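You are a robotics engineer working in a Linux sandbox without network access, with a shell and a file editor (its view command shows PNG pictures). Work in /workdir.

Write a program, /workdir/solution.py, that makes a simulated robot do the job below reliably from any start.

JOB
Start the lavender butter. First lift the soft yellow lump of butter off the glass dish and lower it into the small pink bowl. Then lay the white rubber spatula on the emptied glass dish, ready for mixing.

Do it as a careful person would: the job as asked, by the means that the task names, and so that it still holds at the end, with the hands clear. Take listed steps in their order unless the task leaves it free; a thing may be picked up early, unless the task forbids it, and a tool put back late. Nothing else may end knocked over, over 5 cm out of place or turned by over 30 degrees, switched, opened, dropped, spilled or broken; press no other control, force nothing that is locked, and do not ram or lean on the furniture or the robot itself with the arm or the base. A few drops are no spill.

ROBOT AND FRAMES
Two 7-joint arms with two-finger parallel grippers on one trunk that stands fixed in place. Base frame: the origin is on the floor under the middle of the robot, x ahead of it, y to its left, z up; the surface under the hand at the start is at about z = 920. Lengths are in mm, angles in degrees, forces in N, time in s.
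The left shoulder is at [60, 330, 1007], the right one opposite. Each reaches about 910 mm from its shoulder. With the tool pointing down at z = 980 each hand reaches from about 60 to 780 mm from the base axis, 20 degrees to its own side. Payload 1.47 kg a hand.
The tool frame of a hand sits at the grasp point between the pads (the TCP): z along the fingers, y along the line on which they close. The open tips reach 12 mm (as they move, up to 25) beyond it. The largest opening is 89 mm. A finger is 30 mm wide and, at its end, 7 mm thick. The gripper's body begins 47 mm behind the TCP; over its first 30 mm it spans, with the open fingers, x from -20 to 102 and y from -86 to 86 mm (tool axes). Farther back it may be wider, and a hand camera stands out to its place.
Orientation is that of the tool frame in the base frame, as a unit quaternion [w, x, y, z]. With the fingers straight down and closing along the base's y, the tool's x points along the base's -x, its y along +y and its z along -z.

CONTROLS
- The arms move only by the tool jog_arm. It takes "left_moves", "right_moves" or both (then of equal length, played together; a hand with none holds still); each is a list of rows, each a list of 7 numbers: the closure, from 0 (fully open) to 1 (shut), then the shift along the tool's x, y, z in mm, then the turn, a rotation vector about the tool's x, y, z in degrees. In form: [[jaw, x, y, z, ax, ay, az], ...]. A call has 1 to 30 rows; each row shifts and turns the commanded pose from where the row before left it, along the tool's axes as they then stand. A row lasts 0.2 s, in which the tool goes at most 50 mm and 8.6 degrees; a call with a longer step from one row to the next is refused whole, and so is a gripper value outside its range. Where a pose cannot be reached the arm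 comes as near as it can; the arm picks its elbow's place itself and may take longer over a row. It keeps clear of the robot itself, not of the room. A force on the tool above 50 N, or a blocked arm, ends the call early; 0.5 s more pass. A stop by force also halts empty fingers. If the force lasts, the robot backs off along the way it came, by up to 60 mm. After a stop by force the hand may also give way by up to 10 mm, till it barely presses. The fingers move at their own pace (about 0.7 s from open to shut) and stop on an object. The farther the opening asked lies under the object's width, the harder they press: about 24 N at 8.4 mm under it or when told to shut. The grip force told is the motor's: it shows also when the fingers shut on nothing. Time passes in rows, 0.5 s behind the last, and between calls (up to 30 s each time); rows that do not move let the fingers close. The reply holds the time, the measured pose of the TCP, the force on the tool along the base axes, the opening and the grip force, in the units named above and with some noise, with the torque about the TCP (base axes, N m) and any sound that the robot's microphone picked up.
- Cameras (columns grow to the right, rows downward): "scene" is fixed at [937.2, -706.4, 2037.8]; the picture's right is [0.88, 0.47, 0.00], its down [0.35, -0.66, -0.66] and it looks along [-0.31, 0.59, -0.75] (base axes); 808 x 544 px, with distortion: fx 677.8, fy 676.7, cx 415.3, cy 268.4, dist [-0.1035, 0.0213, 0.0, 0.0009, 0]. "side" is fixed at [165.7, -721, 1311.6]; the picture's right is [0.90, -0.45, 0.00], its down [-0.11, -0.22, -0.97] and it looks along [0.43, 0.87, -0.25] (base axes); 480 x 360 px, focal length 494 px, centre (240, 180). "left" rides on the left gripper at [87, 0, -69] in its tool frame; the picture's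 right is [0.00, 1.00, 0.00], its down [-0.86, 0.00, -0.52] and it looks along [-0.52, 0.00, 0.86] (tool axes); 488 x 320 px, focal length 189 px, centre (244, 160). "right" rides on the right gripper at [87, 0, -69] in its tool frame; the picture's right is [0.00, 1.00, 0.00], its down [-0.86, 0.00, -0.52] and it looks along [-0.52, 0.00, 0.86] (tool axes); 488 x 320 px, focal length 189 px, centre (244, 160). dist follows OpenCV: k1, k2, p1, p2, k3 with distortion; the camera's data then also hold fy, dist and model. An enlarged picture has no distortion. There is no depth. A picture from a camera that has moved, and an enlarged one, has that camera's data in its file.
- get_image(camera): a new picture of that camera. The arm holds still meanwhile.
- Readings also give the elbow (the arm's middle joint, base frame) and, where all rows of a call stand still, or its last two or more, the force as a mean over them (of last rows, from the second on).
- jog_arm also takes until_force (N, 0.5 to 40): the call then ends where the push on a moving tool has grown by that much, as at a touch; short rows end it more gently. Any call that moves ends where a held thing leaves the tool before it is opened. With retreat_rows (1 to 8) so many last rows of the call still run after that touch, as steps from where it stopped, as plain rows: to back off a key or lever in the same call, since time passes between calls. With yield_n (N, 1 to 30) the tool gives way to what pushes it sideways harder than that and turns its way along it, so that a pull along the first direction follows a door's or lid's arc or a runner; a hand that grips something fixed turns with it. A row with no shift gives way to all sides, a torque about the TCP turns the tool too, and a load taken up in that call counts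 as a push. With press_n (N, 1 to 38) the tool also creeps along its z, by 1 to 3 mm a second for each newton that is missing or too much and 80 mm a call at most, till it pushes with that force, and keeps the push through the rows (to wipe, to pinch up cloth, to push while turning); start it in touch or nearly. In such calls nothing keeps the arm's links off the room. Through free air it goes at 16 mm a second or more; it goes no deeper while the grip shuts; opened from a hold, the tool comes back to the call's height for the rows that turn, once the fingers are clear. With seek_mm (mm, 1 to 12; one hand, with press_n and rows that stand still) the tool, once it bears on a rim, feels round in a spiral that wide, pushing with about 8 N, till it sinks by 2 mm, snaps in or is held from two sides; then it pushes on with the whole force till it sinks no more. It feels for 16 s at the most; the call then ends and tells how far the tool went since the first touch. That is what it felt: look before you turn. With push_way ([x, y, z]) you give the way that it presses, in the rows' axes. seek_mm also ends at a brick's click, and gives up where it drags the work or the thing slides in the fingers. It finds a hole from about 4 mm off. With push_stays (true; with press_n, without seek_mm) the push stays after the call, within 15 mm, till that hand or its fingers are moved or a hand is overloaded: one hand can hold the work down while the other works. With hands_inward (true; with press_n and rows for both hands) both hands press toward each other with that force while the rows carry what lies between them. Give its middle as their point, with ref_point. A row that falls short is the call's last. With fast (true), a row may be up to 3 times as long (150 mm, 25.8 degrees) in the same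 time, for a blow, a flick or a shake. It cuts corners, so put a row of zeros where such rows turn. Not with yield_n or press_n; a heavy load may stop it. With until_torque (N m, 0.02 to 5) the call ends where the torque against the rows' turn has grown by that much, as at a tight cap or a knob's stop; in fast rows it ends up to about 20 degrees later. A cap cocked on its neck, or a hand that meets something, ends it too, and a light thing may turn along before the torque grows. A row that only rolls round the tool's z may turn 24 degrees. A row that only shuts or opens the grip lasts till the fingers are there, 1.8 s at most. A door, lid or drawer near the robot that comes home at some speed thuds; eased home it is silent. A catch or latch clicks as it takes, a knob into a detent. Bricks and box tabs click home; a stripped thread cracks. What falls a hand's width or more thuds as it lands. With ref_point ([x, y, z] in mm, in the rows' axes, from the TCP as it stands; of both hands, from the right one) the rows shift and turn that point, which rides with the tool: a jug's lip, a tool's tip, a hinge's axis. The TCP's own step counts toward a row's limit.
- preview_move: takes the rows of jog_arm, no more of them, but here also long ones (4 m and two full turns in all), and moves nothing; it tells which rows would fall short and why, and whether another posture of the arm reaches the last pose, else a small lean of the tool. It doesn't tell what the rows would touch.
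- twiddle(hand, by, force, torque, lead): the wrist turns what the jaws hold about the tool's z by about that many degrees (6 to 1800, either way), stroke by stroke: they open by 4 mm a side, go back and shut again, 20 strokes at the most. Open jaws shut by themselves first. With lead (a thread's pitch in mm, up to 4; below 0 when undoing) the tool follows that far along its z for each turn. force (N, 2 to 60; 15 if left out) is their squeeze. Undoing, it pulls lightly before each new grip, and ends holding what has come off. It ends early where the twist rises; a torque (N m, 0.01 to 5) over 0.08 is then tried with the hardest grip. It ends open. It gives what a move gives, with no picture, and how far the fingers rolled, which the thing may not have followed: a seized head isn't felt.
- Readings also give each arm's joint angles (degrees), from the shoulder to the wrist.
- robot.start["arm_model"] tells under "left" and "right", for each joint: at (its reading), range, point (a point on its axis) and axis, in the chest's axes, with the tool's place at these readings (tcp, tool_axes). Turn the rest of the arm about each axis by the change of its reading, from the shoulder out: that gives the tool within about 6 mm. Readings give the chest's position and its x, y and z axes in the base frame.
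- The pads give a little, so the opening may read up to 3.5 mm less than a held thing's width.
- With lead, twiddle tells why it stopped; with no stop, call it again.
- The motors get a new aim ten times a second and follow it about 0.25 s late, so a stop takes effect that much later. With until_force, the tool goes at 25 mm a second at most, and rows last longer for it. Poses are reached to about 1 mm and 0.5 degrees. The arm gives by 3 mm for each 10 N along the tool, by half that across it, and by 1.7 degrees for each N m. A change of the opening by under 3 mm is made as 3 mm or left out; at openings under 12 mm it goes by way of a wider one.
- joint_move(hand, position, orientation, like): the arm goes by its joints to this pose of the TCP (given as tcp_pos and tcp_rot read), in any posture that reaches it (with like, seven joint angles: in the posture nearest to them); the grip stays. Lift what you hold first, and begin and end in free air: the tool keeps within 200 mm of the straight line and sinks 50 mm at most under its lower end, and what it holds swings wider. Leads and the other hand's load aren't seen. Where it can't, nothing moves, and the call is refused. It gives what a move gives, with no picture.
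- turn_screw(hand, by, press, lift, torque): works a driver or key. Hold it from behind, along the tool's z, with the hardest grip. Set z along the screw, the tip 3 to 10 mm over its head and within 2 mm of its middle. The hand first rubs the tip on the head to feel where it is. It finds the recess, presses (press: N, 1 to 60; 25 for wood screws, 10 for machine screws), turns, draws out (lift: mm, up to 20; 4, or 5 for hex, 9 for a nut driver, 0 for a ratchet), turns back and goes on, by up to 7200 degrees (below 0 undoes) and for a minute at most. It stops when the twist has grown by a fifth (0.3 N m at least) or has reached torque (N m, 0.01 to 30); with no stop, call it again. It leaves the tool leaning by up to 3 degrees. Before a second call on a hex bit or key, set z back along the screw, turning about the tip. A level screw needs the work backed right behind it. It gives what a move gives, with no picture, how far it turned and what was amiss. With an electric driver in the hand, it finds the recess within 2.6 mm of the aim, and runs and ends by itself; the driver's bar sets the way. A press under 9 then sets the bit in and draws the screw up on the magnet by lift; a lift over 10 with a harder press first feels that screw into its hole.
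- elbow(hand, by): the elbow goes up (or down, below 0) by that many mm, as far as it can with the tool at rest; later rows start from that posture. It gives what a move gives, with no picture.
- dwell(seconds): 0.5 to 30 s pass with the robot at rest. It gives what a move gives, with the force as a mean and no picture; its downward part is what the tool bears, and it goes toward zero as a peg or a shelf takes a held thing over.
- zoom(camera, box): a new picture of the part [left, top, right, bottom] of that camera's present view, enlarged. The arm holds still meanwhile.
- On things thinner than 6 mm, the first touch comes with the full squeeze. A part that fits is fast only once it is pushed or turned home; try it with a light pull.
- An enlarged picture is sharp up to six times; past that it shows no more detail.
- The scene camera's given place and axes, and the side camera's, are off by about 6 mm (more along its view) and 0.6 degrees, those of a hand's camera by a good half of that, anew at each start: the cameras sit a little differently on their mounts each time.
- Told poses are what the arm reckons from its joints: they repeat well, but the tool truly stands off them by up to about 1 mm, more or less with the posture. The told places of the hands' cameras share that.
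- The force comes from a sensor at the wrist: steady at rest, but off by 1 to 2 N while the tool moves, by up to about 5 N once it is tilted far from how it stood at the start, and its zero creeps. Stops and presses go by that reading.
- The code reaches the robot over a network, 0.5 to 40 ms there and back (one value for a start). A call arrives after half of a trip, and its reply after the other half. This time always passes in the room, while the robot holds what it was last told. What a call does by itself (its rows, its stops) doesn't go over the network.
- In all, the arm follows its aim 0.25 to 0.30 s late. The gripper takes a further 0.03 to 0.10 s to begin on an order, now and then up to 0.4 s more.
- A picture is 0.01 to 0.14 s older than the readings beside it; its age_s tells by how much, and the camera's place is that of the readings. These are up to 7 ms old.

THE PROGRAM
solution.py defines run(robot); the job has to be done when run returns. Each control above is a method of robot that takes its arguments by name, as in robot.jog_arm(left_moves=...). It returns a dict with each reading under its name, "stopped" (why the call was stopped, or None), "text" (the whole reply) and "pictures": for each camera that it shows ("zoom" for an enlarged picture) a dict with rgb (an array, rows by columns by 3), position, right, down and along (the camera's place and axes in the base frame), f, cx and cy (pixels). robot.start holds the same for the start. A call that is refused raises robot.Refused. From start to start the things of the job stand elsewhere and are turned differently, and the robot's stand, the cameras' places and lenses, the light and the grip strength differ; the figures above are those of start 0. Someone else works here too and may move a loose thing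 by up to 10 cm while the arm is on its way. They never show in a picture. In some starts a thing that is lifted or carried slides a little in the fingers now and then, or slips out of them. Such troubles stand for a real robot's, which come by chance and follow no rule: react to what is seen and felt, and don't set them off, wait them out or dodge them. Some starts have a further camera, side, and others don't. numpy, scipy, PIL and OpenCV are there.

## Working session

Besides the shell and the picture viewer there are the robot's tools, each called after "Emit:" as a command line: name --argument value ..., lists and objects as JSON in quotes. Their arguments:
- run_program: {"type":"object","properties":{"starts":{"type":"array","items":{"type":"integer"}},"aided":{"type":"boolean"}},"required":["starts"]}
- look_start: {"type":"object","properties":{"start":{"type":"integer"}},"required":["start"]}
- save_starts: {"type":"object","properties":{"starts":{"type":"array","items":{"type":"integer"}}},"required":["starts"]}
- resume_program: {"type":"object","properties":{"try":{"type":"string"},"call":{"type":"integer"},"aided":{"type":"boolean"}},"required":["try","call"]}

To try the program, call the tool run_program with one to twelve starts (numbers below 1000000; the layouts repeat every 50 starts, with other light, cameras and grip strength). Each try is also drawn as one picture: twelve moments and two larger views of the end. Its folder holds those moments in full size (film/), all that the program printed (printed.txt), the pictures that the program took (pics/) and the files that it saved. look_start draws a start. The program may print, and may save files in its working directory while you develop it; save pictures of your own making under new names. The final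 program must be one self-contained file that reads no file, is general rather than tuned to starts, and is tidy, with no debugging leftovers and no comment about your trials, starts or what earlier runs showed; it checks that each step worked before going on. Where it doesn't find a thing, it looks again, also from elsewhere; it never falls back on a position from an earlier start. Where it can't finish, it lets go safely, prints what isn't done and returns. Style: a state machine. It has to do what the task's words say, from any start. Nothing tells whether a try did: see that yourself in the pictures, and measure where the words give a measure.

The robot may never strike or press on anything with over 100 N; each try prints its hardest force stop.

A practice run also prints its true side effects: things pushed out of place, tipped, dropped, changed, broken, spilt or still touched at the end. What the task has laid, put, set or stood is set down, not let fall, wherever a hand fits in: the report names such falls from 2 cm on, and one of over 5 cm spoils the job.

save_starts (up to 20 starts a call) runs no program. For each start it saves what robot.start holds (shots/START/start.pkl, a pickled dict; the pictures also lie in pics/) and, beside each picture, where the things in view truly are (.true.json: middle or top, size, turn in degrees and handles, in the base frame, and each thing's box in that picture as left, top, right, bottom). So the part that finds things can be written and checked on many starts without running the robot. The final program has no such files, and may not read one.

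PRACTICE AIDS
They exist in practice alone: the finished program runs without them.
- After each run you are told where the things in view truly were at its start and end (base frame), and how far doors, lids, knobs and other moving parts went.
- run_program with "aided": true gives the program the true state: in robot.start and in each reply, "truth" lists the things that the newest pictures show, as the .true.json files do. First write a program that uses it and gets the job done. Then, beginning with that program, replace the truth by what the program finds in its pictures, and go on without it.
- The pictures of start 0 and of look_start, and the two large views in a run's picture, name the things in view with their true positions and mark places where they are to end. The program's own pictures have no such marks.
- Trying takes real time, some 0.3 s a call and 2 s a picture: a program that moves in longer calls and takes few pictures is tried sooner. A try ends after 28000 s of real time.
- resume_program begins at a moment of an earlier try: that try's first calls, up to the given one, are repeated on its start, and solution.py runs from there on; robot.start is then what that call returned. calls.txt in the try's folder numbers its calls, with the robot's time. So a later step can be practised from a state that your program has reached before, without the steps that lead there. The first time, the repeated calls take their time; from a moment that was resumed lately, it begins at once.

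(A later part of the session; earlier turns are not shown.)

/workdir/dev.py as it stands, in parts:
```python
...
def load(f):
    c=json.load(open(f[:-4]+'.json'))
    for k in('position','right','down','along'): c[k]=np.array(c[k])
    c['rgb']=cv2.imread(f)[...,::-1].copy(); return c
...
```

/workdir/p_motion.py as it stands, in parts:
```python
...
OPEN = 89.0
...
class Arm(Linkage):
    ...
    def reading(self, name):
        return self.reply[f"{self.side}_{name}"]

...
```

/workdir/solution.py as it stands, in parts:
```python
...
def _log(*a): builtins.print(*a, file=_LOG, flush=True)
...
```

Emit:
run_program --starts '[14,15,13,23,24,25,27,28]' --aided true

```text
start 14: the program ran to its end; ended at 163 s after 98 calls; force stops 0; side effects: none; picture: runs/013_start14/film.png
truly, at the start (base frame, mm): butter lump middle [486.0, -76.0, 938.0]; pink bowl top [512.0, 178.0, 927.0], turned 160.0 degrees; rubber spatula middle [863.0, 43.0, 928.0], turned 110.0 degrees; glass dish middle [485.0, -74.0, 935.0], turned 76.0 degrees; jar cap middle [575.0, -259.0, 1032.0], turned 117.0 degrees; lavender sprig middle [473.0, -262.0, 924.0], turned -176.0 degrees; teaspoon middle [375.0, 17.0, 928.0], turned -83.0 degrees; lavender jar middle [575.0, -259.0, 976.0], turned 117.0 degrees; dish towel middle [499.0, -354.0, 938.0], its own corners [[574.0, -317.0, 934.0], [573.0, -388.0, 927.0], [592.0, -387.0, 939.0], [604.0, -339.0, 926.0]], 20% lying open; small bowl middle [512.0, 178.0, 957.0], turned 160.0 degrees; corn cob middle [478.0, 448.0, 1077.0], turned -90.0 degrees; lavender sprig middle [683.0, -325.0, 924.0], turned -170.0 degrees
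truly, at the end (base frame, mm): butter lump middle [531.0, 167.0, 946.0]; pink bowl top [517.0, 177.0, 927.0], turned 162.0 degrees; rubber spatula middle [481.0, -76.0, 953.0], turned 90.0 degrees; glass dish middle [485.0, -74.0, 935.0], turned 76.0 degrees; corn cob middle [478.0, 449.0, 1077.0], turned -90.0 degrees; corn cob middle [554.0, 476.0, 1076.0], turned 90.0 degrees; grill plate middle [592.0, 478.0, 1048.0], turned 90.0 degrees; chicken drumstick middle [629.0, 397.0, 1066.0]; chicken thigh middle [652.0, 568.0, 1066.0]; jar cap middle [575.0, -259.0, 1032.0], turned 117.0 degrees; dish towel middle [499.0, -354.0, 938.0], its own corners [[574.0, -317.0, 934.0], [573.0, -388.0, 927.0], [592.0, -387.0, 939.0], [604.0, -339.0, 926.0]], 20% lying open; electric grill middle [592.0, 478.0, 980.0], turned 90.0 degrees; chicken drumstick middle [709.0, 503.0, 1066.0]; chicken thigh middle [702.0, 391.0, 1065.0]; lavender sprig middle [473.0, -262.0, 924.0], turned -176.0 degrees; lavender jar middle [575.0, -259.0, 976.0], turned 117.0 degrees

start 15: the program ran to its end; ended at 116 s after 73 calls; force stops 0; side effects: none; picture: runs/013_start15/film.png
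truly, at the start (base frame, mm): butter lump middle [536.0, -26.0, 938.0]; pink bowl top [584.0, 208.0, 927.0], turned 90.0 degrees; rubber spatula middle [861.0, 62.0, 928.0], turned 119.0 degrees; glass dish middle [535.0, -24.0, 935.0], turned 76.0 degrees; teaspoon middle [425.0, 67.0, 928.0], turned -83.0 degrees; small bowl middle [584.0, 208.0, 957.0], turned 90.0 degrees; corn cob middle [528.0, 498.0, 1077.0], turned -90.0 degrees; jar cap middle [625.0, -209.0, 1032.0], turned 117.0 degrees; lavender sprig middle [523.0, -212.0, 924.0], turned -176.0 degrees
truly, at the end (base frame, mm): butter lump middle [581.0, 205.0, 943.0]; pink bowl top [582.0, 206.0, 927.0], turned 88.0 degrees; rubber spatula middle [537.0, -25.0, 953.0], turned 143.0 degrees; glass dish middle [535.0, -24.0, 935.0], turned 76.0 degrees; corn cob middle [528.0, 498.0, 1077.0], turned -90.0 degrees; corn cob middle [604.0, 526.0, 1076.0], turned 90.0 degrees; grill plate middle [642.0, 528.0, 1048.0], turned 90.0 degrees; chicken drumstick middle [679.0, 446.0, 1066.0]; chicken thigh middle [703.0, 618.0, 1066.0]; dish towel middle [549.0, -304.0, 938.0], its own corners [[624.0, -267.0, 934.0], [623.0, -338.0, 927.0], [642.0, -337.0, 939.0], [654.0, -290.0, 926.0]], 20% lying open; electric grill middle [642.0, 528.0, 980.0], turned 90.0 degrees; chicken thigh middle [752.0, 441.0, 1065.0]; jar cap middle [625.0, -209.0, 1032.0], turned 117.0 degrees; chicken drumstick middle [759.0, 552.0, 1066.0]

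start 13: the program ran to its end; ended at 108 s after 72 calls; force stops 0; side effects: none; picture: runs/013_start13/film.png
truly, at the start (base frame, mm): butter lump middle [486.0, -76.0, 938.0]; pink bowl top [501.0, 179.0, 927.0], turned 75.0 degrees; rubber spatula middle [796.0, 102.0, 928.0], turned 21.0 degrees; glass dish middle [485.0, -74.0, 935.0], turned 76.0 degrees; teaspoon middle [375.0, 17.0, 928.0], turned -83.0 degrees; jar cap middle [575.0, -259.0, 1032.0], turned 117.0 degrees; small bowl middle [501.0, 179.0, 957.0], turned 75.0 degrees; lavender sprig middle [473.0, -262.0, 924.0], turned -176.0 degrees; corn cob middle [478.0, 448.0, 1077.0], turned -90.0 degrees; lavender jar middle [575.0, -259.0, 976.0], turned 117.0 degrees
truly, at the end (base frame, mm): butter lump middle [502.0, 178.0, 943.0]; pink bowl top [501.0, 179.0, 927.0], turned 75.0 degrees; rubber spatula middle [482.0, -74.0, 953.0], turned -40.0 degrees; glass dish middle [485.0, -74.0, 935.0], turned 76.0 degrees; corn cob middle [478.0, 448.0, 1077.0], turned -90.0 degrees; corn cob middle [554.0, 476.0, 1076.0], turned 90.0 degrees; grill plate middle [592.0, 478.0, 1048.0], turned 90.0 degrees; chicken drumstick middle [629.0, 397.0, 1066.0]; chicken thigh middle [652.0, 568.0, 1066.0]; jar cap middle [575.0, -259.0, 1032.0], turned 117.0 degrees; dish towel middle [499.0, -354.0, 938.0], its own corners [[574.0, -317.0, 934.0], [573.0, -388.0, 927.0], [592.0, -387.0, 939.0], [604.0, -339.0, 926.0]], 20% lying open; electric grill middle [592.0, 478.0, 980.0], turned 90.0 degrees; chicken drumstick middle [709.0, 502.0, 1066.0]; chicken thigh middle [702.0, 391.0, 1065.0]; lavender sprig middle [473.0, -262.0, 924.0], turned -176.0 degrees; lavender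 jar middle [575.0, -259.0, 976.0], turned 117.0 degrees

start 23: the program ran to its end; ended at 153 s after 92 calls; force stops 0; side effects: none; picture: runs/013_start23/film.png
truly, at the start (base frame, mm): butter lump middle [499.0, -66.0, 938.0]; pink bowl top [514.0, 162.0, 927.0], turned -62.0 degrees; rubber spatula middle [784.0, -36.0, 928.0], turned -114.0 degrees; glass dish middle [500.0, -68.0, 935.0], turned -90.0 degrees; jar cap middle [575.0, -259.0, 1032.0], turned 117.0 degrees; teaspoon middle [375.0, 17.0, 928.0], turned -83.0 degrees; lavender sprig middle [473.0, -262.0, 924.0], turned -176.0 degrees; lavender jar middle [575.0, -259.0, 976.0], turned 117.0 degrees; small bowl middle [514.0, 162.0, 957.0], turned -62.0 degrees; corn cob middle [478.0, 448.0, 1077.0], turned -90.0 degrees; dish towel middle [499.0, -354.0, 938.0], its own corners [[574.0, -317.0, 934.0], [573.0, -388.0, 927.0], [592.0, -387.0, 939.0], [604.0, -339.0, 926.0]], 20% lying open; corn cob middle [554.0, 476.0, 1076.0], turned 90.0 degrees; chicken drumstick middle [629.0, 397.0, 1066.0]; grill plate middle [592.0, 478.0, 1048.0], turned 90.0 degrees
truly, at the end (base frame, mm): butter lump middle [515.0, 184.0, 947.0]; pink bowl top [516.0, 165.0, 927.0], turned -63.0 degrees; rubber spatula middle [502.0, -67.0, 953.0], turned -110.0 degrees; glass dish middle [500.0, -68.0, 935.0], turned -90.0 degrees; corn cob middle [478.0, 448.0, 1077.0], turned -90.0 degrees; corn cob middle [554.0, 476.0, 1076.0], turned 90.0 degrees; grill plate middle [592.0, 478.0, 1048.0], turned 90.0 degrees; chicken drumstick middle [629.0, 397.0, 1066.0]; chicken thigh middle [652.0, 568.0, 1066.0]; jar cap middle [575.0, -259.0, 1032.0], turned 117.0 degrees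; dish towel middle [499.0, -354.0, 938.0], its own corners [[574.0, -317.0, 934.0], [573.0, -388.0, 927.0], [592.0, -387.0, 939.0], [604.0, -339.0, 926.0]], 20% lying open; electric grill middle [592.0, 478.0, 980.0], turned 90.0 degrees; chicken drumstick middle [709.0, 502.0, 1066.0]; chicken thigh middle [702.0, 391.0, 1065.0]; lavender sprig middle [473.0, -262.0, 924.0], turned -176.0 degrees; lavender jar middle [575.0, -259.0, 976.0], turned 117.0 degrees
TAKE_SPATULA: the fingers closed on no spatula

start 24: the program ran to its end; ended at 110 s after 74 calls; force stops 0; side effects: none; picture: runs/013_start24/film.png
truly, at the start (base frame, mm): butter lump middle [506.0, -76.0, 938.0]; pink bowl top [534.0, 158.0, 927.0], turned 90.0 degrees; rubber spatula middle [801.0, -82.0, 928.0], turned -38.0 degrees; glass dish middle [505.0, -74.0, 935.0], turned 88.0 degrees; teaspoon middle [375.0, 17.0, 928.0], turned -83.0 degrees; jar cap middle [575.0, -259.0, 1032.0], turned 117.0 degrees; small bowl middle [534.0, 158.0, 957.0], turned 90.0 degrees; corn cob middle [478.0, 448.0, 1077.0], turned -90.0 degrees; lavender sprig middle [473.0, -262.0, 924.0], turned -176.0 degrees
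truly, at the end (base frame, mm): butter lump middle [531.0, 173.0, 946.0]; pink bowl top [535.0, 161.0, 927.0], turned 89.0 degrees; rubber spatula middle [500.0, -73.0, 953.0], turned 30.0 degrees; glass dish middle [506.0, -73.0, 935.0], turned 88.0 degrees; corn cob middle [478.0, 448.0, 1077.0], turned -90.0 degrees; corn cob middle [554.0, 476.0, 1076.0], turned 90.0 degrees; grill plate middle [592.0, 478.0, 1048.0], turned 90.0 degrees; chicken drumstick middle [629.0, 397.0, 1066.0]; chicken thigh middle [652.0, 568.0, 1066.0]; jar cap middle [575.0, -259.0, 1032.0], turned 117.0 degrees; dish towel middle [499.0, -354.0, 938.0], its own corners [[574.0, -317.0, 934.0], [573.0, -388.0, 927.0], [592.0, -387.0, 939.0], [604.0, -339.0, 926.0]], 20% lying open; electric grill middle [592.0, 478.0, 980.0], turned 90.0 degrees; chicken drumstick middle [709.0, 502.0, 1066.0]; chicken thigh middle [702.0, 391.0, 1065.0]; lavender sprig middle [473.0, -262.0, 924.0], turned -176.0 degrees; lavender jar middle [575.0, -259.0, 976.0], turned 117.0 degrees

start 25: the program ran to its end; ended at 108 s after 73 calls; force stops 0; side effects: none; picture: runs/013_start25/film.png
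truly, at the start (base frame, mm): butter lump middle [486.0, -76.0, 938.0]; pink bowl top [526.0, 168.0, 927.0], turned -79.0 degrees; rubber spatula middle [777.0, -32.0, 928.0], turned -20.0 degrees; glass dish middle [485.0, -74.0, 935.0], turned 76.0 degrees; jar cap middle [575.0, -259.0, 1032.0], turned 117.0 degrees; small bowl middle [526.0, 168.0, 957.0], turned -79.0 degrees; teaspoon middle [375.0, 17.0, 928.0], turned -83.0 degrees; lavender sprig middle [473.0, -262.0, 924.0], turned -176.0 degrees; lavender jar middle [575.0, -259.0, 976.0], turned 117.0 degrees; corn cob middle [478.0, 448.0, 1077.0], turned -90.0 degrees; dish towel middle [499.0, -354.0, 938.0], its own corners [[574.0, -317.0, 934.0], [573.0, -388.0, 927.0], [592.0, -387.0, 939.0], [604.0, -339.0, 926.0]], 20% lying open; chicken drumstick middle [629.0, 397.0, 1066.0]; corn cob middle [554.0, 476.0, 1076.0], turned 90.0 degrees
truly, at the end (base frame, mm): butter lump middle [528.0, 163.0, 943.0]; pink bowl top [527.0, 167.0, 927.0], turned -79.0 degrees; rubber spatula middle [467.0, -74.0, 953.0], turned 29.0 degrees; glass dish middle [485.0, -74.0, 935.0], turned 76.0 degrees; corn cob middle [478.0, 448.0, 1077.0], turned -90.0 degrees; corn cob middle [554.0, 476.0, 1076.0], turned 90.0 degrees; grill plate middle [592.0, 478.0, 1048.0], turned 90.0 degrees; chicken drumstick middle [629.0, 397.0, 1066.0]; chicken thigh middle [652.0, 568.0, 1066.0]; jar cap middle [575.0, -259.0, 1032.0], turned 117.0 degrees; dish towel middle [499.0, -354.0, 938.0], its own corners [[574.0, -317.0, 934.0], [573.0, -388.0, 927.0], [592.0, -387.0, 939.0], [604.0, -339.0, 926.0]], 20% lying open; electric grill middle [592.0, 478.0, 980.0], turned 90.0 degrees; chicken drumstick middle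 [709.0, 502.0, 1066.0]; chicken thigh middle [702.0, 391.0, 1065.0]; lavender sprig middle [473.0, -262.0, 924.0], turned -176.0 degrees; lavender jar middle [575.0, -259.0, 976.0], turned 117.0 degrees
LAY_SPATULA: the spatula slipped out of the fingers

start 27: the program ran to its end; ended at 120 s after 75 calls; force stops 0; side effects: none; picture: runs/013_start27/film.png
truly, at the start (base frame, mm): butter lump middle [536.0, -76.0, 938.0]; pink bowl top [584.0, 158.0, 927.0], turned 90.0 degrees; rubber spatula middle [877.0, -152.0, 928.0], turned 163.0 degrees; glass dish middle [535.0, -74.0, 935.0], turned 76.0 degrees; teaspoon middle [425.0, 17.0, 928.0], turned -83.0 degrees; small bowl middle [584.0, 158.0, 957.0], turned 90.0 degrees; jar cap middle [625.0, -259.0, 1032.0], turned 117.0 degrees; lavender sprig middle [523.0, -262.0, 924.0], turned -176.0 degrees; corn cob middle [528.0, 448.0, 1077.0], turned -90.0 degrees; lavender jar middle [625.0, -259.0, 976.0], turned 117.0 degrees; chicken drumstick middle [679.0, 396.0, 1066.0]; dish towel middle [549.0, -354.0, 938.0], its own corners [[624.0, -317.0, 934.0], [623.0, -388.0, 927.0], [642.0, -387.0, 939.0], [654.0, -340.0, 926.0]], 20% lying open; corn cob middle [604.0, 476.0, 1076.0], turned 90.0 degrees
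truly, at the end (base frame, mm): butter lump middle [585.0, 155.0, 943.0]; rubber spatula middle [536.0, -69.0, 953.0], turned -150.0 degrees; glass dish middle [535.0, -74.0, 935.0], turned 76.0 degrees; corn cob middle [528.0, 448.0, 1077.0], turned -90.0 degrees; corn cob middle [604.0, 476.0, 1076.0], turned 90.0 degrees; grill plate middle [642.0, 478.0, 1048.0], turned 90.0 degrees; chicken drumstick middle [679.0, 396.0, 1066.0]; dish towel middle [549.0, -354.0, 938.0], its own corners [[624.0, -317.0, 934.0], [623.0, -388.0, 927.0], [642.0, -387.0, 939.0], [654.0, -340.0, 926.0]], 20% lying open; chicken thigh middle [703.0, 568.0, 1066.0]; jar cap middle [625.0, -259.0, 1032.0], turned 117.0 degrees; electric grill middle [642.0, 478.0, 980.0], turned 90.0 degrees; lavender sprig middle [523.0, -262.0, 924.0], turned -176.0 degrees; chicken drumstick middle [759.0, 502.0, 1066.0]; chicken thigh middle [752.0, 391.0, 1065.0]

start 28: the program ran to its end; ended at 121 s after 75 calls; force stops 0; side effects: none; picture: runs/013_start28/film.png
truly, at the start (base frame, mm): butter lump middle [519.0, -54.0, 938.0]; pink bowl top [534.0, 158.0, 927.0], turned 90.0 degrees; rubber spatula middle [753.0, 93.0, 928.0], turned 133.0 degrees; glass dish middle [518.0, -52.0, 935.0], turned 94.0 degrees; teaspoon middle [375.0, 17.0, 928.0], turned -83.0 degrees; small bowl middle [534.0, 158.0, 957.0], turned 90.0 degrees; corn cob middle [478.0, 448.0, 1077.0], turned -90.0 degrees; chicken drumstick middle [629.0, 397.0, 1066.0]; jar cap middle [575.0, -259.0, 1032.0], turned 117.0 degrees; corn cob middle [554.0, 476.0, 1076.0], turned 90.0 degrees; lavender sprig middle [473.0, -262.0, 924.0], turned -176.0 degrees; lavender jar middle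 [575.0, -259.0, 976.0], turned 117.0 degrees; grill plate middle [592.0, 478.0, 1048.0], turned 90.0 degrees; chicken thigh middle [702.0, 391.0, 1065.0]
truly, at the end (base frame, mm): butter lump middle [534.0, 155.0, 942.0]; pink bowl top [535.0, 158.0, 927.0], turned 90.0 degrees; rubber spatula middle [517.0, -54.0, 953.0], turned 100.0 degrees; glass dish middle [518.0, -52.0, 935.0], turned 94.0 degrees; corn cob middle [478.0, 448.0, 1077.0], turned -90.0 degrees; corn cob middle [554.0, 476.0, 1076.0], turned 90.0 degrees; grill plate middle [592.0, 478.0, 1048.0], turned 90.0 degrees; chicken drumstick middle [629.0, 397.0, 1066.0]; chicken thigh middle [652.0, 568.0, 1066.0]; jar cap middle [575.0, -259.0, 1032.0], turned 117.0 degrees; dish towel middle [499.0, -354.0, 938.0], its own corners [[574.0, -317.0, 934.0], [573.0, -388.0, 927.0], [592.0, -387.0, 939.0], [604.0, -339.0, 926.0]], 20% lying open; electric grill middle [592.0, 478.0, 980.0], turned 90.0 degrees; chicken drumstick middle [709.0, 502.0, 1066.0]; chicken thigh middle [702.0, 391.0, 1065.0]; lavender sprig middle [473.0, -262.0, 924.0], turned -176.0 degrees; lavender jar middle [575.0, -259.0, 976.0], turned 117.0 degrees
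```

```bash
cd /workdir && cat > sh.sh <<'E'
#!/bin/bash
# show part of a log:  sh.sh run from-pattern n
grep -m1 -A${3:-30} -E "$2" $1/log.txt | sed -E 's/ q \[.*elb [0-9]+//; s/stopped in row ([0-9]+) \([a-z]+ hand\): the/!\1/; s/cam \[[^]]*\] //; s/\.0([],) ])/\1/g' | cut -c1-150
E
chmod +x sh.sh; for r in runs/013_*; do echo "== $r"; grep -A2 felt $r/log.txt | grep -E "felt|find" | sed -E 's/cam \[[^]]*\] 140.0//' | tr -s ' ' | tr '\n' ' '; echo; done; echo; ./sh.sh runs/013_start25 "felt None .* pitch [1-9]" 32; echo;  ./sh.sh runs/013_start23 "plan .*along (12|-)" 40
```

```text
== runs/013_start13
 felt None -2.0 pitch 0  find butter None  felt butter -2.1 pitch 0  find bowl None  felt None 0.1 pitch 30  find spatula ([796.2, 101.2, 929.0], 21.0, 0.87)  felt spatula -0.6 pitch 30  find dish ([484.0, -74.0, 922.0], 0.0, 0.62) 
== runs/013_start14
 felt None -1.3 pitch 0  find butter None  felt butter -2.0 pitch 0  find bowl None  felt None 3.0 pitch 55  find spatula None  felt None 0.5 pitch 35  find spatula None  felt None 0.7 pitch 5  find spatula ([689.9, 34.1, 929.0], 110.0, 0.96)  felt spatula 0.1 pitch 5  find dish ([481.0, -74.0, 922.0], 0.0, 0.78) 
== runs/013_start15
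 felt None -0.6 pitch 0  find butter None  felt butter -1.0 pitch 0  find bowl None  felt None 2.5 pitch 40  find spatula ([858.8, 67.5, 929.0], 119.0, 0.7)  felt spatula 1.5 pitch 40  find dish ([534.5, -18.5, 922.0], 0.0, 0.88) 
== runs/013_start23
 felt None -1.5 pitch 0  find butter ([500.7, -60.5, 940.0], 117.0, 0.0)  felt butter -1.4 pitch 0  find bowl None  felt None 1.4 pitch 35  find spatula None  felt None 1.0 pitch 5  find spatula ([707.5, -55.0, 929.0], 241.0, 0.92)  felt spatula 0.7 pitch 5  find dish ([501.5, -62.0, 922.0], 0.0, 0.61) 
== runs/013_start24
 felt None -0.6 pitch 0  find butter None  felt butter -0.4 pitch 0  find bowl None  felt None -0.2 pitch 50  find spatula ([805.0, -85.0, 929.0], 322.0, 0.78)  felt spatula -1.6 pitch 50  find dish ([503.5, -72.0, 922.0], 0.0, 0.49) 
== runs/013_start25
 felt None -1.9 pitch 0  find butter None  felt butter -2.2 pitch 0  find bowl None  felt None 0.3 pitch 35  find spatula ([782.5, -30.0, 929.0], 340.0, 0.79) 
== runs/013_start27
 felt None -2.1 pitch 0  find butter ([536.6, -73.8, 940.0], 99.0, 0.0)  felt butter -0.7 pitch 0  find bowl None  felt None -0.5 pitch 45  find spatula ([881.2, -152.5, 929.0], 163.0, 0.63)  felt spatula 0.8 pitch 45  find dish ([537.5, -70.5, 922.0], 0.0, 0.67) 
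== runs/013_start28
 felt None -2.1 pitch 0  find butter ([519.2, -52.0, 940.0], 105.0, 0.0)  felt butter -1.5 pitch 0  find bowl None  felt None 0.4 pitch 15  find spatula ([751.2, 96.2, 929.0], 133.0, 0.73)  felt spatula 0.4 pitch 15  find dish ([519.0, -53.0, 922.0], 0.0, 0.85) 

   felt None 0.3 pitch 35
49 get_image {'camera': 'right'}
   find spatula 140 ([782.5, -30, 929], 340, 0.79)
50 t83 jog r n1 f ask50 [792.6, -33.7, 954.2] [-19.6, 34.9, -0.1] w 49.9 0 F [-1.6, 0.5, 0] 
51 t84.6 jog r n1 f ask0 [792.6, -34, 954.2] [-19.8, 35.2, -0.1] w 9.9 28.3 F [-1.4, 0.5, -0.1] 
   TRUE rubber spatula [778, -29, 928] -20 1 [922, 934]
52 t85.9 jog r n4 f ask0 [786.6, -37.7, 1002.3] [-19.6, 35.1, -0.2] w 9.9 28.3 F [-1.6, 0.4, -0.7] 
   TRUE rubber spatula [768, -31, 974] -20 1 [969, 980]
   plan right [491, -57, 980] 30 35 open 35 along 0  cost 1 0 room 20 20 top 1008 stretch 333 cpu 0.0
53 t89.7 jog r n15 f ask0 [526.1, -116.1, 1008.2] [30.1, 35.4, -0.1] w 9.6 28 F [-0.8, 1.4, 0.2] 
   TRUE rubber spatula [505, -129, 978] 30 2 [970, 986]
54 get_image {'camera': 'right'}
   find dish 140 ([482.5, -66, 922], 0, 0.86)
   plan right [491, -61, 980] 30 35 open 35 along 0  cost 0.1 0 room 20 20 top 1008 stretch 331 cpu 0.0
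55 t90.6 jog r n1 f ask0 [526.2, -121.5, 1007.7] [30.1, 35.4, 0] w 9.6 28 F [-1.4, 1.1, 0.2] 
   TRUE rubber spatula [505, -134, 977] 30 2 [969, 985]
56 get_image {'camera': 'right'}
   find dish 140 ([484, -69, 922], 0, 0.86)
   plan right [493, -64, 980] 30 35 open 35 along 0  cost 0.1 0 room 20 20 top 1008 stretch 330 cpu 0.0
57 t92.3 jog r n5 f ask0 [492.5, -64.7, 1008] [29.9, 34.9, 0.3] w 8.8 27.7 F [-0.9, 0.7, 0.4] 
   TRUE rubber spatula [469, -79, 976] 30 3 [965, 987]
58 t93.6 jog r n4 f4 ask0 [492.8, -63.4, 991.9] [30.1, 35.1, -0.3] w 0 19.8 F [-1.3, 0.9, 0.4] 
   TRUE rubber spatula [468, -74, 953] 29 2 [947, 959]
59 t94 jog r n3 f ask0 [492.7, -63.4, 992] [30.2, 35.1, -0.2] w 0 19.8 F [-1.3, 1, 0.5] !1 held 
PRINT LAY_SPATULA: the spatula slipped out of the fingers
60 t95.1 jog r n3 f ask0 [492.7, -63.3, 992.1] [30.2, 35.1, -0.2] w 0 20 F [-1.3, 1, 0.6] 
61 t96.5 jog r n2 f ask34 [492.7, -63.4, 992.1] [30.2, 35.1, -0.2] w 34.1 0.1 F [-1.4, 0.9, 0.5] 
62 t97.4 jog r n2 f ask34 [492.6, -63.1, 1006.7] [30.1, 35.1, -0.3] w 34.1 0 F [-1.2, 1.2, 0.3] 
63 t98.4 jog r n2 f ask34 [492.3, -63.5, 1005.8] [30.2, 35.1, -0.2] w 34.1 0.1 F [-1.3, 1.1, 0.4] 
64 t99.3 jog r n2 f ask34 [492.2, -63.3, 1019.9] [30.2, 35.1, -0.2] w 34.1 0.1 F [-1.2, 1, 0.4] 
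65 t100.3 jog r n2 f ask34 [492.3, -63.2, 1019.9] [30.2, 35.1, -0.2] w 34.1 0.1 F [-1.3, 1, 0.3] 
66 t101.2 jog r n2 f ask34 [492.1, -63.6, 1033.7] [30.1, 35.1, -0.2] w 34.1 0 F [-1.3, 1, 0.5] 
67 t102.1 jog r n1 f ask49 [492.1, -63.5, 1033.8] [30.2, 35.1, -0.2] w 48.9 0 F [-1.3, 1, 0.4] 

   plan right [779, -45, 951] 67 35 open 50 along 12  cost 4 0 room 20 20 top 1279 stretch 622 cpu 0.2
43 t74.8 jog r n30 f ask89 [632, -106, 1279.8] [66.7, 35, -0.2] w 88.9 0.1 F [0.2, -0.2, -0.3] 
44 t77.3 jog r n9 f ask89 [761.7, -83.7, 1011.9] [67.2, 34.8, 0.1] w 88.9 0 F [0.5, -0.3, -0.4] 
45 get_image {'camera': 'right'}
   find spatula 140 ([783.8, -33.8, 929], 246, 0.94)
   plan right [779, -45, 951] 66 35 open 50 along 12  cost 1.8 0 room 20 20 top 1013 stretch 620 cpu 0.1
46 t80.3 jog r n2 f ask89 [760.9, -85.4, 1012.6] [66.3, 34.9, 0.1] w 88.9 0.1 F [0.4, -0.3, -0.1] 
47 get_image {'camera': 'right'}
   find spatula 140 ([783.8, -33.8, 929], 246, 0.93)
   plan right [779, -45, 951] 66 35 open 50 along 12  cost 1.8 0 room 20 20 top 1013 stretch 620 cpu 0.2
48 t82.9 jog r n1 f ask50 [762.1, -84.5, 1012.9] [65.7, 34.9, 0.2] w 49.9 0.1 F [0.1, -0.1, -0.4] 
49 t86.3 jog r n14 f4 ask50 [777.9, -44.4, 962.8] [66, 35.1, -0.3] w 49.9 0.2 F [0.7, -0.2, 0.2] 
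   TRUE rubber spatula [709, -55, 928] -119 1 [922, 934]
50 t88.1 jog r n18 f2.5 ask50 [778.2, -44.3, 952.5] [66, 35.1, -0.3] w 49.9 0.2 F [0.1, -0.2, 0.6] !6 force
   felt None 1.4 pitch 35
51 get_image {'camera': 'right'}
   find spatula 140 None
52 t94.3 jog r n1 f ask50 [778, -44.1, 955.1] [66.1, 35.2, -0.3] w 49.9 0 F [0.5, 0, -0.5] 
53 t95.4 jog r n1 f ask0 [778.1, -44.1, 955.5] [66.1, 35.2, -0.3] w 0 19.2 F [0.6, -0.1, -0.6] 
PRINT TAKE_SPATULA: the fingers closed on no spatula
54 t96.4 jog r n1 f ask15 [778.1, -44.1, 955.5] [66.1, 35.2, -0.3] w 14.8 0 F [0.6, -0.1, -0.4] 
55 t99 jog r n10 f ask15 [664.9, -70.9, 1238.7] [66, 35.1, -0.3] w 14.8 0 F [0.2, -0.1, -0.4] 
56 t102.3 joi r n1 f ask89 [369.4, -470.5, 1279.8] [-115.1, -20.1, 0.2] w 14.8 0.1 F [0.3, -0.1, -0.1] 
57 t103.7 jog r n1 f ask89 [369.7, -470.1, 1279.7] [-115, -20.1, 0.1] w 88.9 0 F [0.3, -0.5, -0.3] 
58 get_image {'camera': 'scene'}
59 get_image {'camera': 'left'}
60 get_image {'camera': 'right'}
   find dish 140 ([501.5, -65, 922], 0, 0.89)
   find bowl 140 ([516, 167, 994], 0, 0.78)
   find butter 140 ([498.6, 192.2, 940], 162, 0)
   find spatula 140 ([707.5, -53.8, 929], 242, 0.97)
   plan right [702, -64, 948] 62 5 open 50 along 12  cost 2.4 0 room 20 20 top 1280 stretch 630 cpu 0.2
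61 t112.7 jog r n30 f ask89 [555.2, -124.1, 1221.2] [62, 4.9, 0.1] w 88.9 0 F [0.4, 0, -0.1] 
62 t115.4 jog r n7 f ask89 [684.5, -76.1, 1024.7] [61.9, 5, -0.1] w 88.9 0 F [0.1, -0.7, -0.1] 
63 get_image {'camera': 'right'}
   find spatula 140 ([710, -51.2, 929], 241, 0.93)
   plan right [704, -61, 948] 61 5 open 50 along 12  cost 0.3 0 room 20 20 top 1025 stretch 632 cpu 0.1
64 t118.5 jog r n2 f ask89 [683.9, -73.4, 1020.9] [61.2, 4.8, 0.1] w 88.9 0 F [0.1, -0.1, 0.1] 
65 get_image {'camera': 'right'}
   find spatula 140 ([710, -51.2, 929], 241, 0.95)
   plan right [704, -61, 948] 61 5 open 50 along 12  cost 0.3 0 room 20 20 top 1023 stretch 632 cpu 0.1
```

```bash
cd /workdir && cat > p_drop.py <<'E'

# ---- development only: lets the load fall once, somewhere on the way
_jog = Arm.jog
_rng = np.random.default_rng()
_left = {"butter": _rng.uniform(30, 380), "spatula": _rng.uniform(30, 400)}
def _drop_jog(self, rows, **options):
    if self.load:
        rows = [list(r) for r in rows]
        for i, r in enumerate(rows):
            if _left[self.load.name] > 0:
                _left[self.load.name] -= np.linalg.norm(r[1:4])
                if _left[self.load.name] <= 0:
                    _log("DROP", self.load.name, "row", i, "of", len(rows))
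                    jaw = r[0]
                    rows = (rows + [[jaw, 0, 0, 0, 0, 0, 0] for _ in range(3)])[:30]
                    for q in rows[i:i + 2]: q[0] = 1 - (self.reading("width") + 14) / OPEN
                    break
    return _jog(self, rows, **options)
Arm.jog = _drop_jog
E
cat > build.sh <<'E'
#!/bin/bash
cd /workdir
extra=""; for a in "$@"; do extra="$extra p_$a.py"; done
cat p_head.py p_vision.py p_motion.py p_job.py $extra > solution.py
python3 -m py_compile solution.py && rm -rf __pycache__/solution*
E
./build.sh dev drop
```

```text
(no output)
```

Emit:
run_program --starts '[29,50,52,55,59,66]' --aided true

```text
start 29: the program ran to its end; ended at 667 s after 363 calls; force stops 0; side effects: spatula was dropped, not set down; rubber spatula was let fall 6 cm into its place; picture: runs/014_start29/film.png
truly, at the start (base frame, mm): butter lump middle [436.0, -26.0, 938.0]; pink bowl top [484.0, 208.0, 927.0], turned 90.0 degrees; rubber spatula middle [673.0, 40.0, 928.0], turned 131.0 degrees; glass dish middle [435.0, -24.0, 935.0], turned 76.0 degrees; jar cap middle [525.0, -209.0, 1032.0], turned 117.0 degrees; lavender sprig middle [423.0, -212.0, 924.0], turned -176.0 degrees; teaspoon middle [325.0, 67.0, 928.0], turned -83.0 degrees; lavender jar middle [525.0, -209.0, 976.0], turned 117.0 degrees; small bowl middle [484.0, 208.0, 957.0], turned 90.0 degrees; dish towel middle [449.0, -304.0, 938.0], its own corners [[524.0, -267.0, 934.0], [523.0, -338.0, 927.0], [542.0, -337.0, 939.0], [554.0, -290.0, 926.0]], 20% lying open; corn cob middle [428.0, 498.0, 1077.0], turned -90.0 degrees
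truly, at the end (base frame, mm): butter lump middle [486.0, 204.0, 945.0]; pink bowl top [484.0, 208.0, 927.0], turned 90.0 degrees; rubber spatula middle [541.0, -1.0, 935.0], turned 123.0 degrees; glass dish middle [438.0, -25.0, 935.0], turned 78.0 degrees; corn cob middle [428.0, 498.0, 1077.0], turned -90.0 degrees; corn cob middle [504.0, 526.0, 1076.0], turned 90.0 degrees; grill plate middle [542.0, 528.0, 1048.0], turned 90.0 degrees; chicken drumstick middle [579.0, 446.0, 1066.0]; chicken thigh middle [603.0, 618.0, 1066.0]; chicken thigh middle [652.0, 441.0, 1065.0]; electric grill middle [542.0, 528.0, 980.0], turned 90.0 degrees; chicken drumstick middle [659.0, 552.0, 1066.0]; dish towel middle [449.0, -304.0, 938.0], its own corners [[524.0, -267.0, 934.0], [523.0, -338.0, 927.0], [542.0, -337.0, 939.0], [554.0, -290.0, 926.0]], 20% lying open; jar cap middle [525.0, -209.0, 1032.0], turned 117.0 degrees; large mug middle [626.0, -360.0, 982.0], turned -54.0 degrees; small bowl middle [484.0, 208.0, 957.0], turned 90.0 degrees
LOWER_BUTTER: the butter slipped out of the fingers
LAY_SPATULA: the spatula slipped out of the fingers
TAKE_SPATULA: the spatula is no longer where it was
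TAKE_SPATULA: the spatula is no longer where it was
TAKE_SPATULA: the spatula is no longer where it was
TAKE_SPATULA: the spatula is no longer where it was
TAKE_SPATULA: the spatula is no longer where it was
TAKE_SPATULA: the spatula is no longer where it was
TAKE_SPATULA: the spatula is no longer where it was
TAKE_SPATULA: the spatula is no longer where it was
TAKE_SPATULA: the spatula is no longer where it was
TAKE_SPATULA: the spatula is no longer where it was
TAKE_SPATULA: the spatula is no longer where it was
Not done: the spatula is not on the dish.

start 50: the program ran to its end; ended at 363 s after 252 calls; force stops 0; side effects: none; picture: runs/014_start50/film.png
truly, at the start (base frame, mm): butter lump middle [486.0, -76.0, 938.0]; pink bowl top [519.0, 145.0, 927.0], turned 172.0 degrees; rubber spatula middle [835.0, 11.0, 928.0], turned 1.0 degrees; glass dish middle [485.0, -74.0, 935.0], turned 76.0 degrees; small bowl middle [519.0, 145.0, 957.0], turned 172.0 degrees; teaspoon middle [375.0, 17.0, 928.0], turned -83.0 degrees; corn cob middle [478.0, 448.0, 1077.0], turned -90.0 degrees; corn cob middle [554.0, 476.0, 1076.0], turned 90.0 degrees; chicken drumstick middle [629.0, 396.0, 1066.0]; jar cap middle [575.0, -259.0, 1032.0], turned 117.0 degrees; grill plate middle [592.0, 478.0, 1048.0], turned 90.0 degrees; lavender sprig middle [473.0, -262.0, 924.0], turned -176.0 degrees
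truly, at the end (base frame, mm): butter lump middle [540.0, 204.0, 951.0]; pink bowl top [531.0, 217.0, 927.0], turned 166.0 degrees; rubber spatula middle [457.0, -84.0, 953.0], turned -30.0 degrees; glass dish middle [460.0, -83.0, 935.0], turned 102.0 degrees; corn cob middle [478.0, 448.0, 1077.0], turned -90.0 degrees; corn cob middle [554.0, 476.0, 1076.0], turned 90.0 degrees; grill plate middle [592.0, 478.0, 1048.0], turned 90.0 degrees; chicken drumstick middle [629.0, 396.0, 1066.0]; chicken thigh middle [653.0, 568.0, 1066.0]; jar cap middle [575.0, -259.0, 1032.0], turned 117.0 degrees; dish towel middle [499.0, -354.0, 938.0], its own corners [[574.0, -317.0, 934.0], [573.0, -388.0, 927.0], [592.0, -387.0, 939.0], [604.0, -340.0, 926.0]], 20% lying open; electric grill middle [592.0, 478.0, 980.0], turned 90.0 degrees; chicken drumstick middle [709.0, 502.0, 1066.0]; chicken thigh middle [702.0, 391.0, 1065.0]; lavender sprig middle [473.0, -262.0, 924.0], turned -176.0 degrees; lavender jar middle [575.0, -259.0, 976.0], turned 117.0 degrees
LOWER_BUTTER: the butter slipped out of the fingers
TAKE_BUTTER: the fingers closed on no butter
TAKE_BUTTER: the fingers closed on no butter
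TAKE_SPATULA: the fingers closed on no spatula
LAY_SPATULA: the spatula slipped out of the fingers

start 52: the program ran to its end; ended at 733 s after 429 calls; force stops 0; side effects: none; picture: runs/014_start52/film.png
truly, at the start (base frame, mm): butter lump middle [486.0, -76.0, 938.0]; pink bowl top [518.0, 165.0, 927.0], turned -68.0 degrees; rubber spatula middle [784.0, 125.0, 928.0], turned -146.0 degrees; glass dish middle [485.0, -74.0, 935.0], turned 76.0 degrees; small bowl middle [518.0, 165.0, 957.0], turned -68.0 degrees; teaspoon middle [375.0, 17.0, 928.0], turned -83.0 degrees; corn cob middle [478.0, 448.0, 1077.0], turned -90.0 degrees; chicken drumstick middle [629.0, 397.0, 1066.0]; corn cob middle [554.0, 476.0, 1076.0], turned 90.0 degrees; jar cap middle [575.0, -259.0, 1032.0], turned 117.0 degrees; lavender sprig middle [473.0, -262.0, 924.0], turned -176.0 degrees; grill plate middle [592.0, 478.0, 1048.0], turned 90.0 degrees; chicken thigh middle [702.0, 391.0, 1065.0]
truly, at the end (base frame, mm): butter lump middle [535.0, 90.0, 940.0]; pink bowl top [521.0, 168.0, 927.0], turned -63.0 degrees; rubber spatula middle [784.0, 125.0, 928.0], turned -146.0 degrees; glass dish middle [485.0, -74.0, 935.0], turned 76.0 degrees; corn cob middle [478.0, 448.0, 1077.0], turned -90.0 degrees; corn cob middle [554.0, 476.0, 1076.0], turned 90.0 degrees; grill plate middle [592.0, 478.0, 1048.0], turned 90.0 degrees; chicken drumstick middle [629.0, 397.0, 1066.0]; chicken thigh middle [652.0, 568.0, 1066.0]; jar cap middle [575.0, -259.0, 1032.0], turned 117.0 degrees; dish towel middle [499.0, -354.0, 938.0], its own corners [[574.0, -317.0, 934.0], [573.0, -388.0, 927.0], [592.0, -387.0, 939.0], [604.0, -339.0, 926.0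]], 20% lying open; electric grill middle [592.0, 478.0, 980.0], turned 90.0 degrees; chicken drumstick middle [709.0, 502.0, 1066.0]; chicken thigh middle [702.0, 391.0, 1065.0]; lavender sprig middle [473.0, -262.0, 924.0], turned -176.0 degrees; lavender jar middle [575.0, -259.0, 976.0], turned 117.0 degrees
LOWER_BUTTER: the butter slipped out of the fingers
TAKE_BUTTER: there is no safe way to the butter
TAKE_BUTTER: there is no safe way to the butter
TAKE_BUTTER: there is no safe way to the butter
TAKE_BUTTER: there is no safe way to the butter
TAKE_BUTTER: there is no safe way to the butter
TAKE_BUTTER: the fingers closed on no butter
TAKE_BUTTER: there is no safe way to the butter
TAKE_BUTTER: the butter slipped out of the fingers
TAKE_BUTTER: the fingers closed on no butter
TAKE_BUTTER: the butter does not stay in one place
TAKE_BUTTER: the butter does not stay in one place
TAKE_BUTTER: the butter does not stay in one place
TAKE_BUTTER: the butter does not stay in one place
Not done: the butter is not in the bowl.
Not done: the spatula is not on the dish.

start 55: the program ran to its end; ended at 197 s after 143 calls; force stops 0; side effects: none; picture: runs/014_start55/film.png
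truly, at the start (base frame, mm): butter lump middle [466.0, -10.0, 938.0]; pink bowl top [484.0, 208.0, 927.0], turned 90.0 degrees; rubber spatula middle [648.0, -109.0, 928.0], turned 118.0 degrees; glass dish middle [465.0, -8.0, 935.0], turned 84.0 degrees; jar cap middle [525.0, -209.0, 1032.0], turned 117.0 degrees; lavender jar middle [525.0, -209.0, 976.0], turned 117.0 degrees; lavender sprig middle [423.0, -212.0, 924.0], turned -176.0 degrees; teaspoon middle [325.0, 67.0, 928.0], turned -83.0 degrees; dish towel middle [449.0, -304.0, 938.0], its own corners [[524.0, -267.0, 934.0], [523.0, -338.0, 927.0], [542.0, -337.0, 939.0], [554.0, -289.0, 926.0]], 20% lying open; small bowl middle [484.0, 208.0, 957.0], turned 90.0 degrees; lavender sprig middle [633.0, -275.0, 924.0], turned -170.0 degrees; large mug middle [626.0, -360.0, 982.0], turned -54.0 degrees; corn cob middle [428.0, 498.0, 1077.0], turned -90.0 degrees; cutting board middle [716.0, -2.0, 922.0], turned 89.0 degrees
truly, at the end (base frame, mm): butter lump middle [458.0, 206.0, 950.0]; pink bowl top [480.0, 214.0, 927.0], turned 93.0 degrees; rubber spatula middle [463.0, -7.0, 953.0], turned 140.0 degrees; glass dish middle [463.0, -8.0, 935.0], turned 84.0 degrees; corn cob middle [428.0, 498.0, 1077.0], turned -90.0 degrees; corn cob middle [504.0, 526.0, 1076.0], turned 90.0 degrees; grill plate middle [542.0, 528.0, 1048.0], turned 90.0 degrees; chicken drumstick middle [579.0, 447.0, 1066.0]; chicken thigh middle [602.0, 618.0, 1066.0]; chicken thigh middle [652.0, 441.0, 1065.0]; electric grill middle [542.0, 528.0, 980.0], turned 90.0 degrees; chicken drumstick middle [659.0, 552.0, 1066.0]; dish towel middle [449.0, -304.0, 938.0], its own corners [[524.0, -267.0, 934.0],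 [523.0, -338.0, 927.0], [542.0, -337.0, 939.0], [554.0, -289.0, 926.0]], 20% lying open; jar cap middle [525.0, -209.0, 1032.0], turned 117.0 degrees; large mug middle [626.0, -360.0, 982.0], turned -54.0 degrees; small bowl middle [480.0, 214.0, 957.0], turned 93.0 degrees
LOWER_BUTTER: the butter slipped out of the fingers
LAY_SPATULA: the spatula slipped out of the fingers

start 59: the program ran to its end; ended at 255 s after 157 calls; force stops 0; side effects: none; picture: runs/014_start59/film.png
truly, at the start (base frame, mm): butter lump middle [486.0, -26.0, 938.0]; pink bowl top [494.0, 226.0, 927.0], turned 8.0 degrees; rubber spatula middle [782.0, -104.0, 928.0], turned -55.0 degrees; glass dish middle [485.0, -24.0, 935.0], turned 76.0 degrees; small bowl middle [494.0, 226.0, 957.0], turned 8.0 degrees; teaspoon middle [375.0, 67.0, 928.0], turned -83.0 degrees; jar cap middle [575.0, -209.0, 1032.0], turned 117.0 degrees; corn cob middle [478.0, 498.0, 1077.0], turned -90.0 degrees; lavender sprig middle [473.0, -212.0, 924.0], turned -176.0 degrees; lavender jar middle [575.0, -209.0, 976.0], turned 117.0 degrees; corn cob middle [554.0, 526.0, 1076.0], turned 90.0 degrees; chicken drumstick middle [629.0, 446.0, 1066.0]; dish towel middle [499.0, -304.0, 938.0], its own corners [[574.0, -267.0, 934.0], [573.0, -338.0, 927.0], [592.0, -337.0, 939.0], [604.0, -290.0, 926.0]], 20% lying open
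truly, at the end (base frame, mm): butter lump middle [505.0, 235.0, 947.0]; pink bowl top [494.0, 227.0, 927.0], turned 8.0 degrees; rubber spatula middle [488.0, -24.0, 953.0], turned -41.0 degrees; glass dish middle [485.0, -24.0, 935.0], turned 76.0 degrees; corn cob middle [478.0, 498.0, 1077.0], turned -90.0 degrees; corn cob middle [554.0, 526.0, 1076.0], turned 90.0 degrees; grill plate middle [592.0, 528.0, 1048.0], turned 90.0 degrees; chicken drumstick middle [629.0, 446.0, 1066.0]; chicken thigh middle [653.0, 618.0, 1066.0]; electric grill middle [592.0, 528.0, 980.0], turned 90.0 degrees; chicken thigh middle [702.0, 441.0, 1065.0]; dish towel middle [499.0, -304.0, 938.0], its own corners [[574.0, -267.0, 934.0], [573.0, -338.0, 927.0], [592.0, -337.0, 939.0], [604.0, -290.0, 926.0]], 20% lying open; chicken drumstick middle [709.0, 552.0, 1066.0]; jar cap middle [575.0, -209.0, 1032.0], turned 117.0 degrees; small bowl middle [494.0, 227.0, 957.0], turned 8.0 degrees; large mug middle [676.0, -360.0, 982.0], turned -54.0 degrees
LOWER_BUTTER: the butter slipped out of the fingers
TAKE_SPATULA: the fingers closed on no spatula
LAY_SPATULA: the spatula slipped out of the fingers

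start 66: the program ran to its end; ended at 383 s after 204 calls; force stops 0; side effects: none; picture: runs/014_start66/film.png
truly, at the start (base frame, mm): butter lump middle [436.0, -26.0, 938.0]; pink bowl top [467.0, 192.0, 927.0], turned -88.0 degrees; rubber spatula middle [690.0, -40.0, 928.0], turned 98.0 degrees; glass dish middle [435.0, -24.0, 935.0], turned 76.0 degrees; jar cap middle [525.0, -209.0, 1032.0], turned 117.0 degrees; lavender jar middle [525.0, -209.0, 976.0], turned 117.0 degrees; lavender sprig middle [423.0, -212.0, 924.0], turned -176.0 degrees; small bowl middle [467.0, 192.0, 957.0], turned -88.0 degrees; dish towel middle [449.0, -304.0, 938.0], its own corners [[524.0, -267.0, 934.0], [523.0, -338.0, 927.0], [542.0, -337.0, 939.0], [554.0, -290.0, 926.0]], 20% lying open; teaspoon middle [325.0, 67.0, 928.0], turned -83.0 degrees; corn cob middle [428.0, 498.0, 1077.0], turned -90.0 degrees; chicken drumstick middle [579.0, 446.0, 1066.0]; lavender sprig middle [633.0, -275.0, 924.0], turned -170.0 degrees; large mug middle [626.0, -360.0, 982.0], turned -54.0 degrees; corn cob middle [504.0, 526.0, 1076.0], turned 90.0 degrees; chicken thigh middle [652.0, 441.0, 1065.0]
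truly, at the end (base frame, mm): butter lump middle [460.0, 111.0, 944.0]; pink bowl top [467.0, 192.0, 927.0], turned -88.0 degrees; rubber spatula middle [690.0, -40.0, 928.0], turned 98.0 degrees; glass dish middle [435.0, -24.0, 935.0], turned 76.0 degrees; corn cob middle [428.0, 498.0, 1077.0], turned -90.0 degrees; corn cob middle [504.0, 526.0, 1076.0], turned 90.0 degrees; grill plate middle [542.0, 528.0, 1048.0], turned 90.0 degrees; chicken drumstick middle [579.0, 446.0, 1066.0]; chicken thigh middle [603.0, 618.0, 1066.0]; chicken thigh middle [652.0, 441.0, 1065.0]; electric grill middle [542.0, 528.0, 980.0], turned 90.0 degrees; chicken drumstick middle [659.0, 552.0, 1066.0]; dish towel middle [449.0, -304.0, 938.0], its own corners [[524.0, -267.0, 934.0], [523.0, -338.0, 927.0], [542.0, -337.0, 939.0], [554.0, -290.0, 926.0]], 20% lying open; jar cap middle [525.0, -209.0, 1032.0], turned 117.0 degrees; large mug middle [626.0, -360.0, 982.0], turned -54.0 degrees; lavender jar middle [525.0, -209.0, 976.0], turned 117.0 degrees
LOWER_BUTTER: the butter slipped out of the fingers
TAKE_BUTTER: there is no safe way to the butter
TAKE_BUTTER: there is no safe way to the butter
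TAKE_BUTTER: there is no safe way to the butter
TAKE_BUTTER: there is no safe way to the butter
TAKE_BUTTER: there is no safe way to the butter
TAKE_BUTTER: there is no safe way to the butter
TAKE_BUTTER: there is no safe way to the butter
TAKE_BUTTER: there is no safe way to the butter
TAKE_BUTTER: there is no safe way to the butter
TAKE_BUTTER: there is no safe way to the butter
TAKE_BUTTER: there is no safe way to the butter
TAKE_BUTTER: there is no safe way to the butter
TAKE_BUTTER: there is no safe way to the butter
Not done: the butter is not in the bowl.
Not done: the spatula is not on the dish.
```

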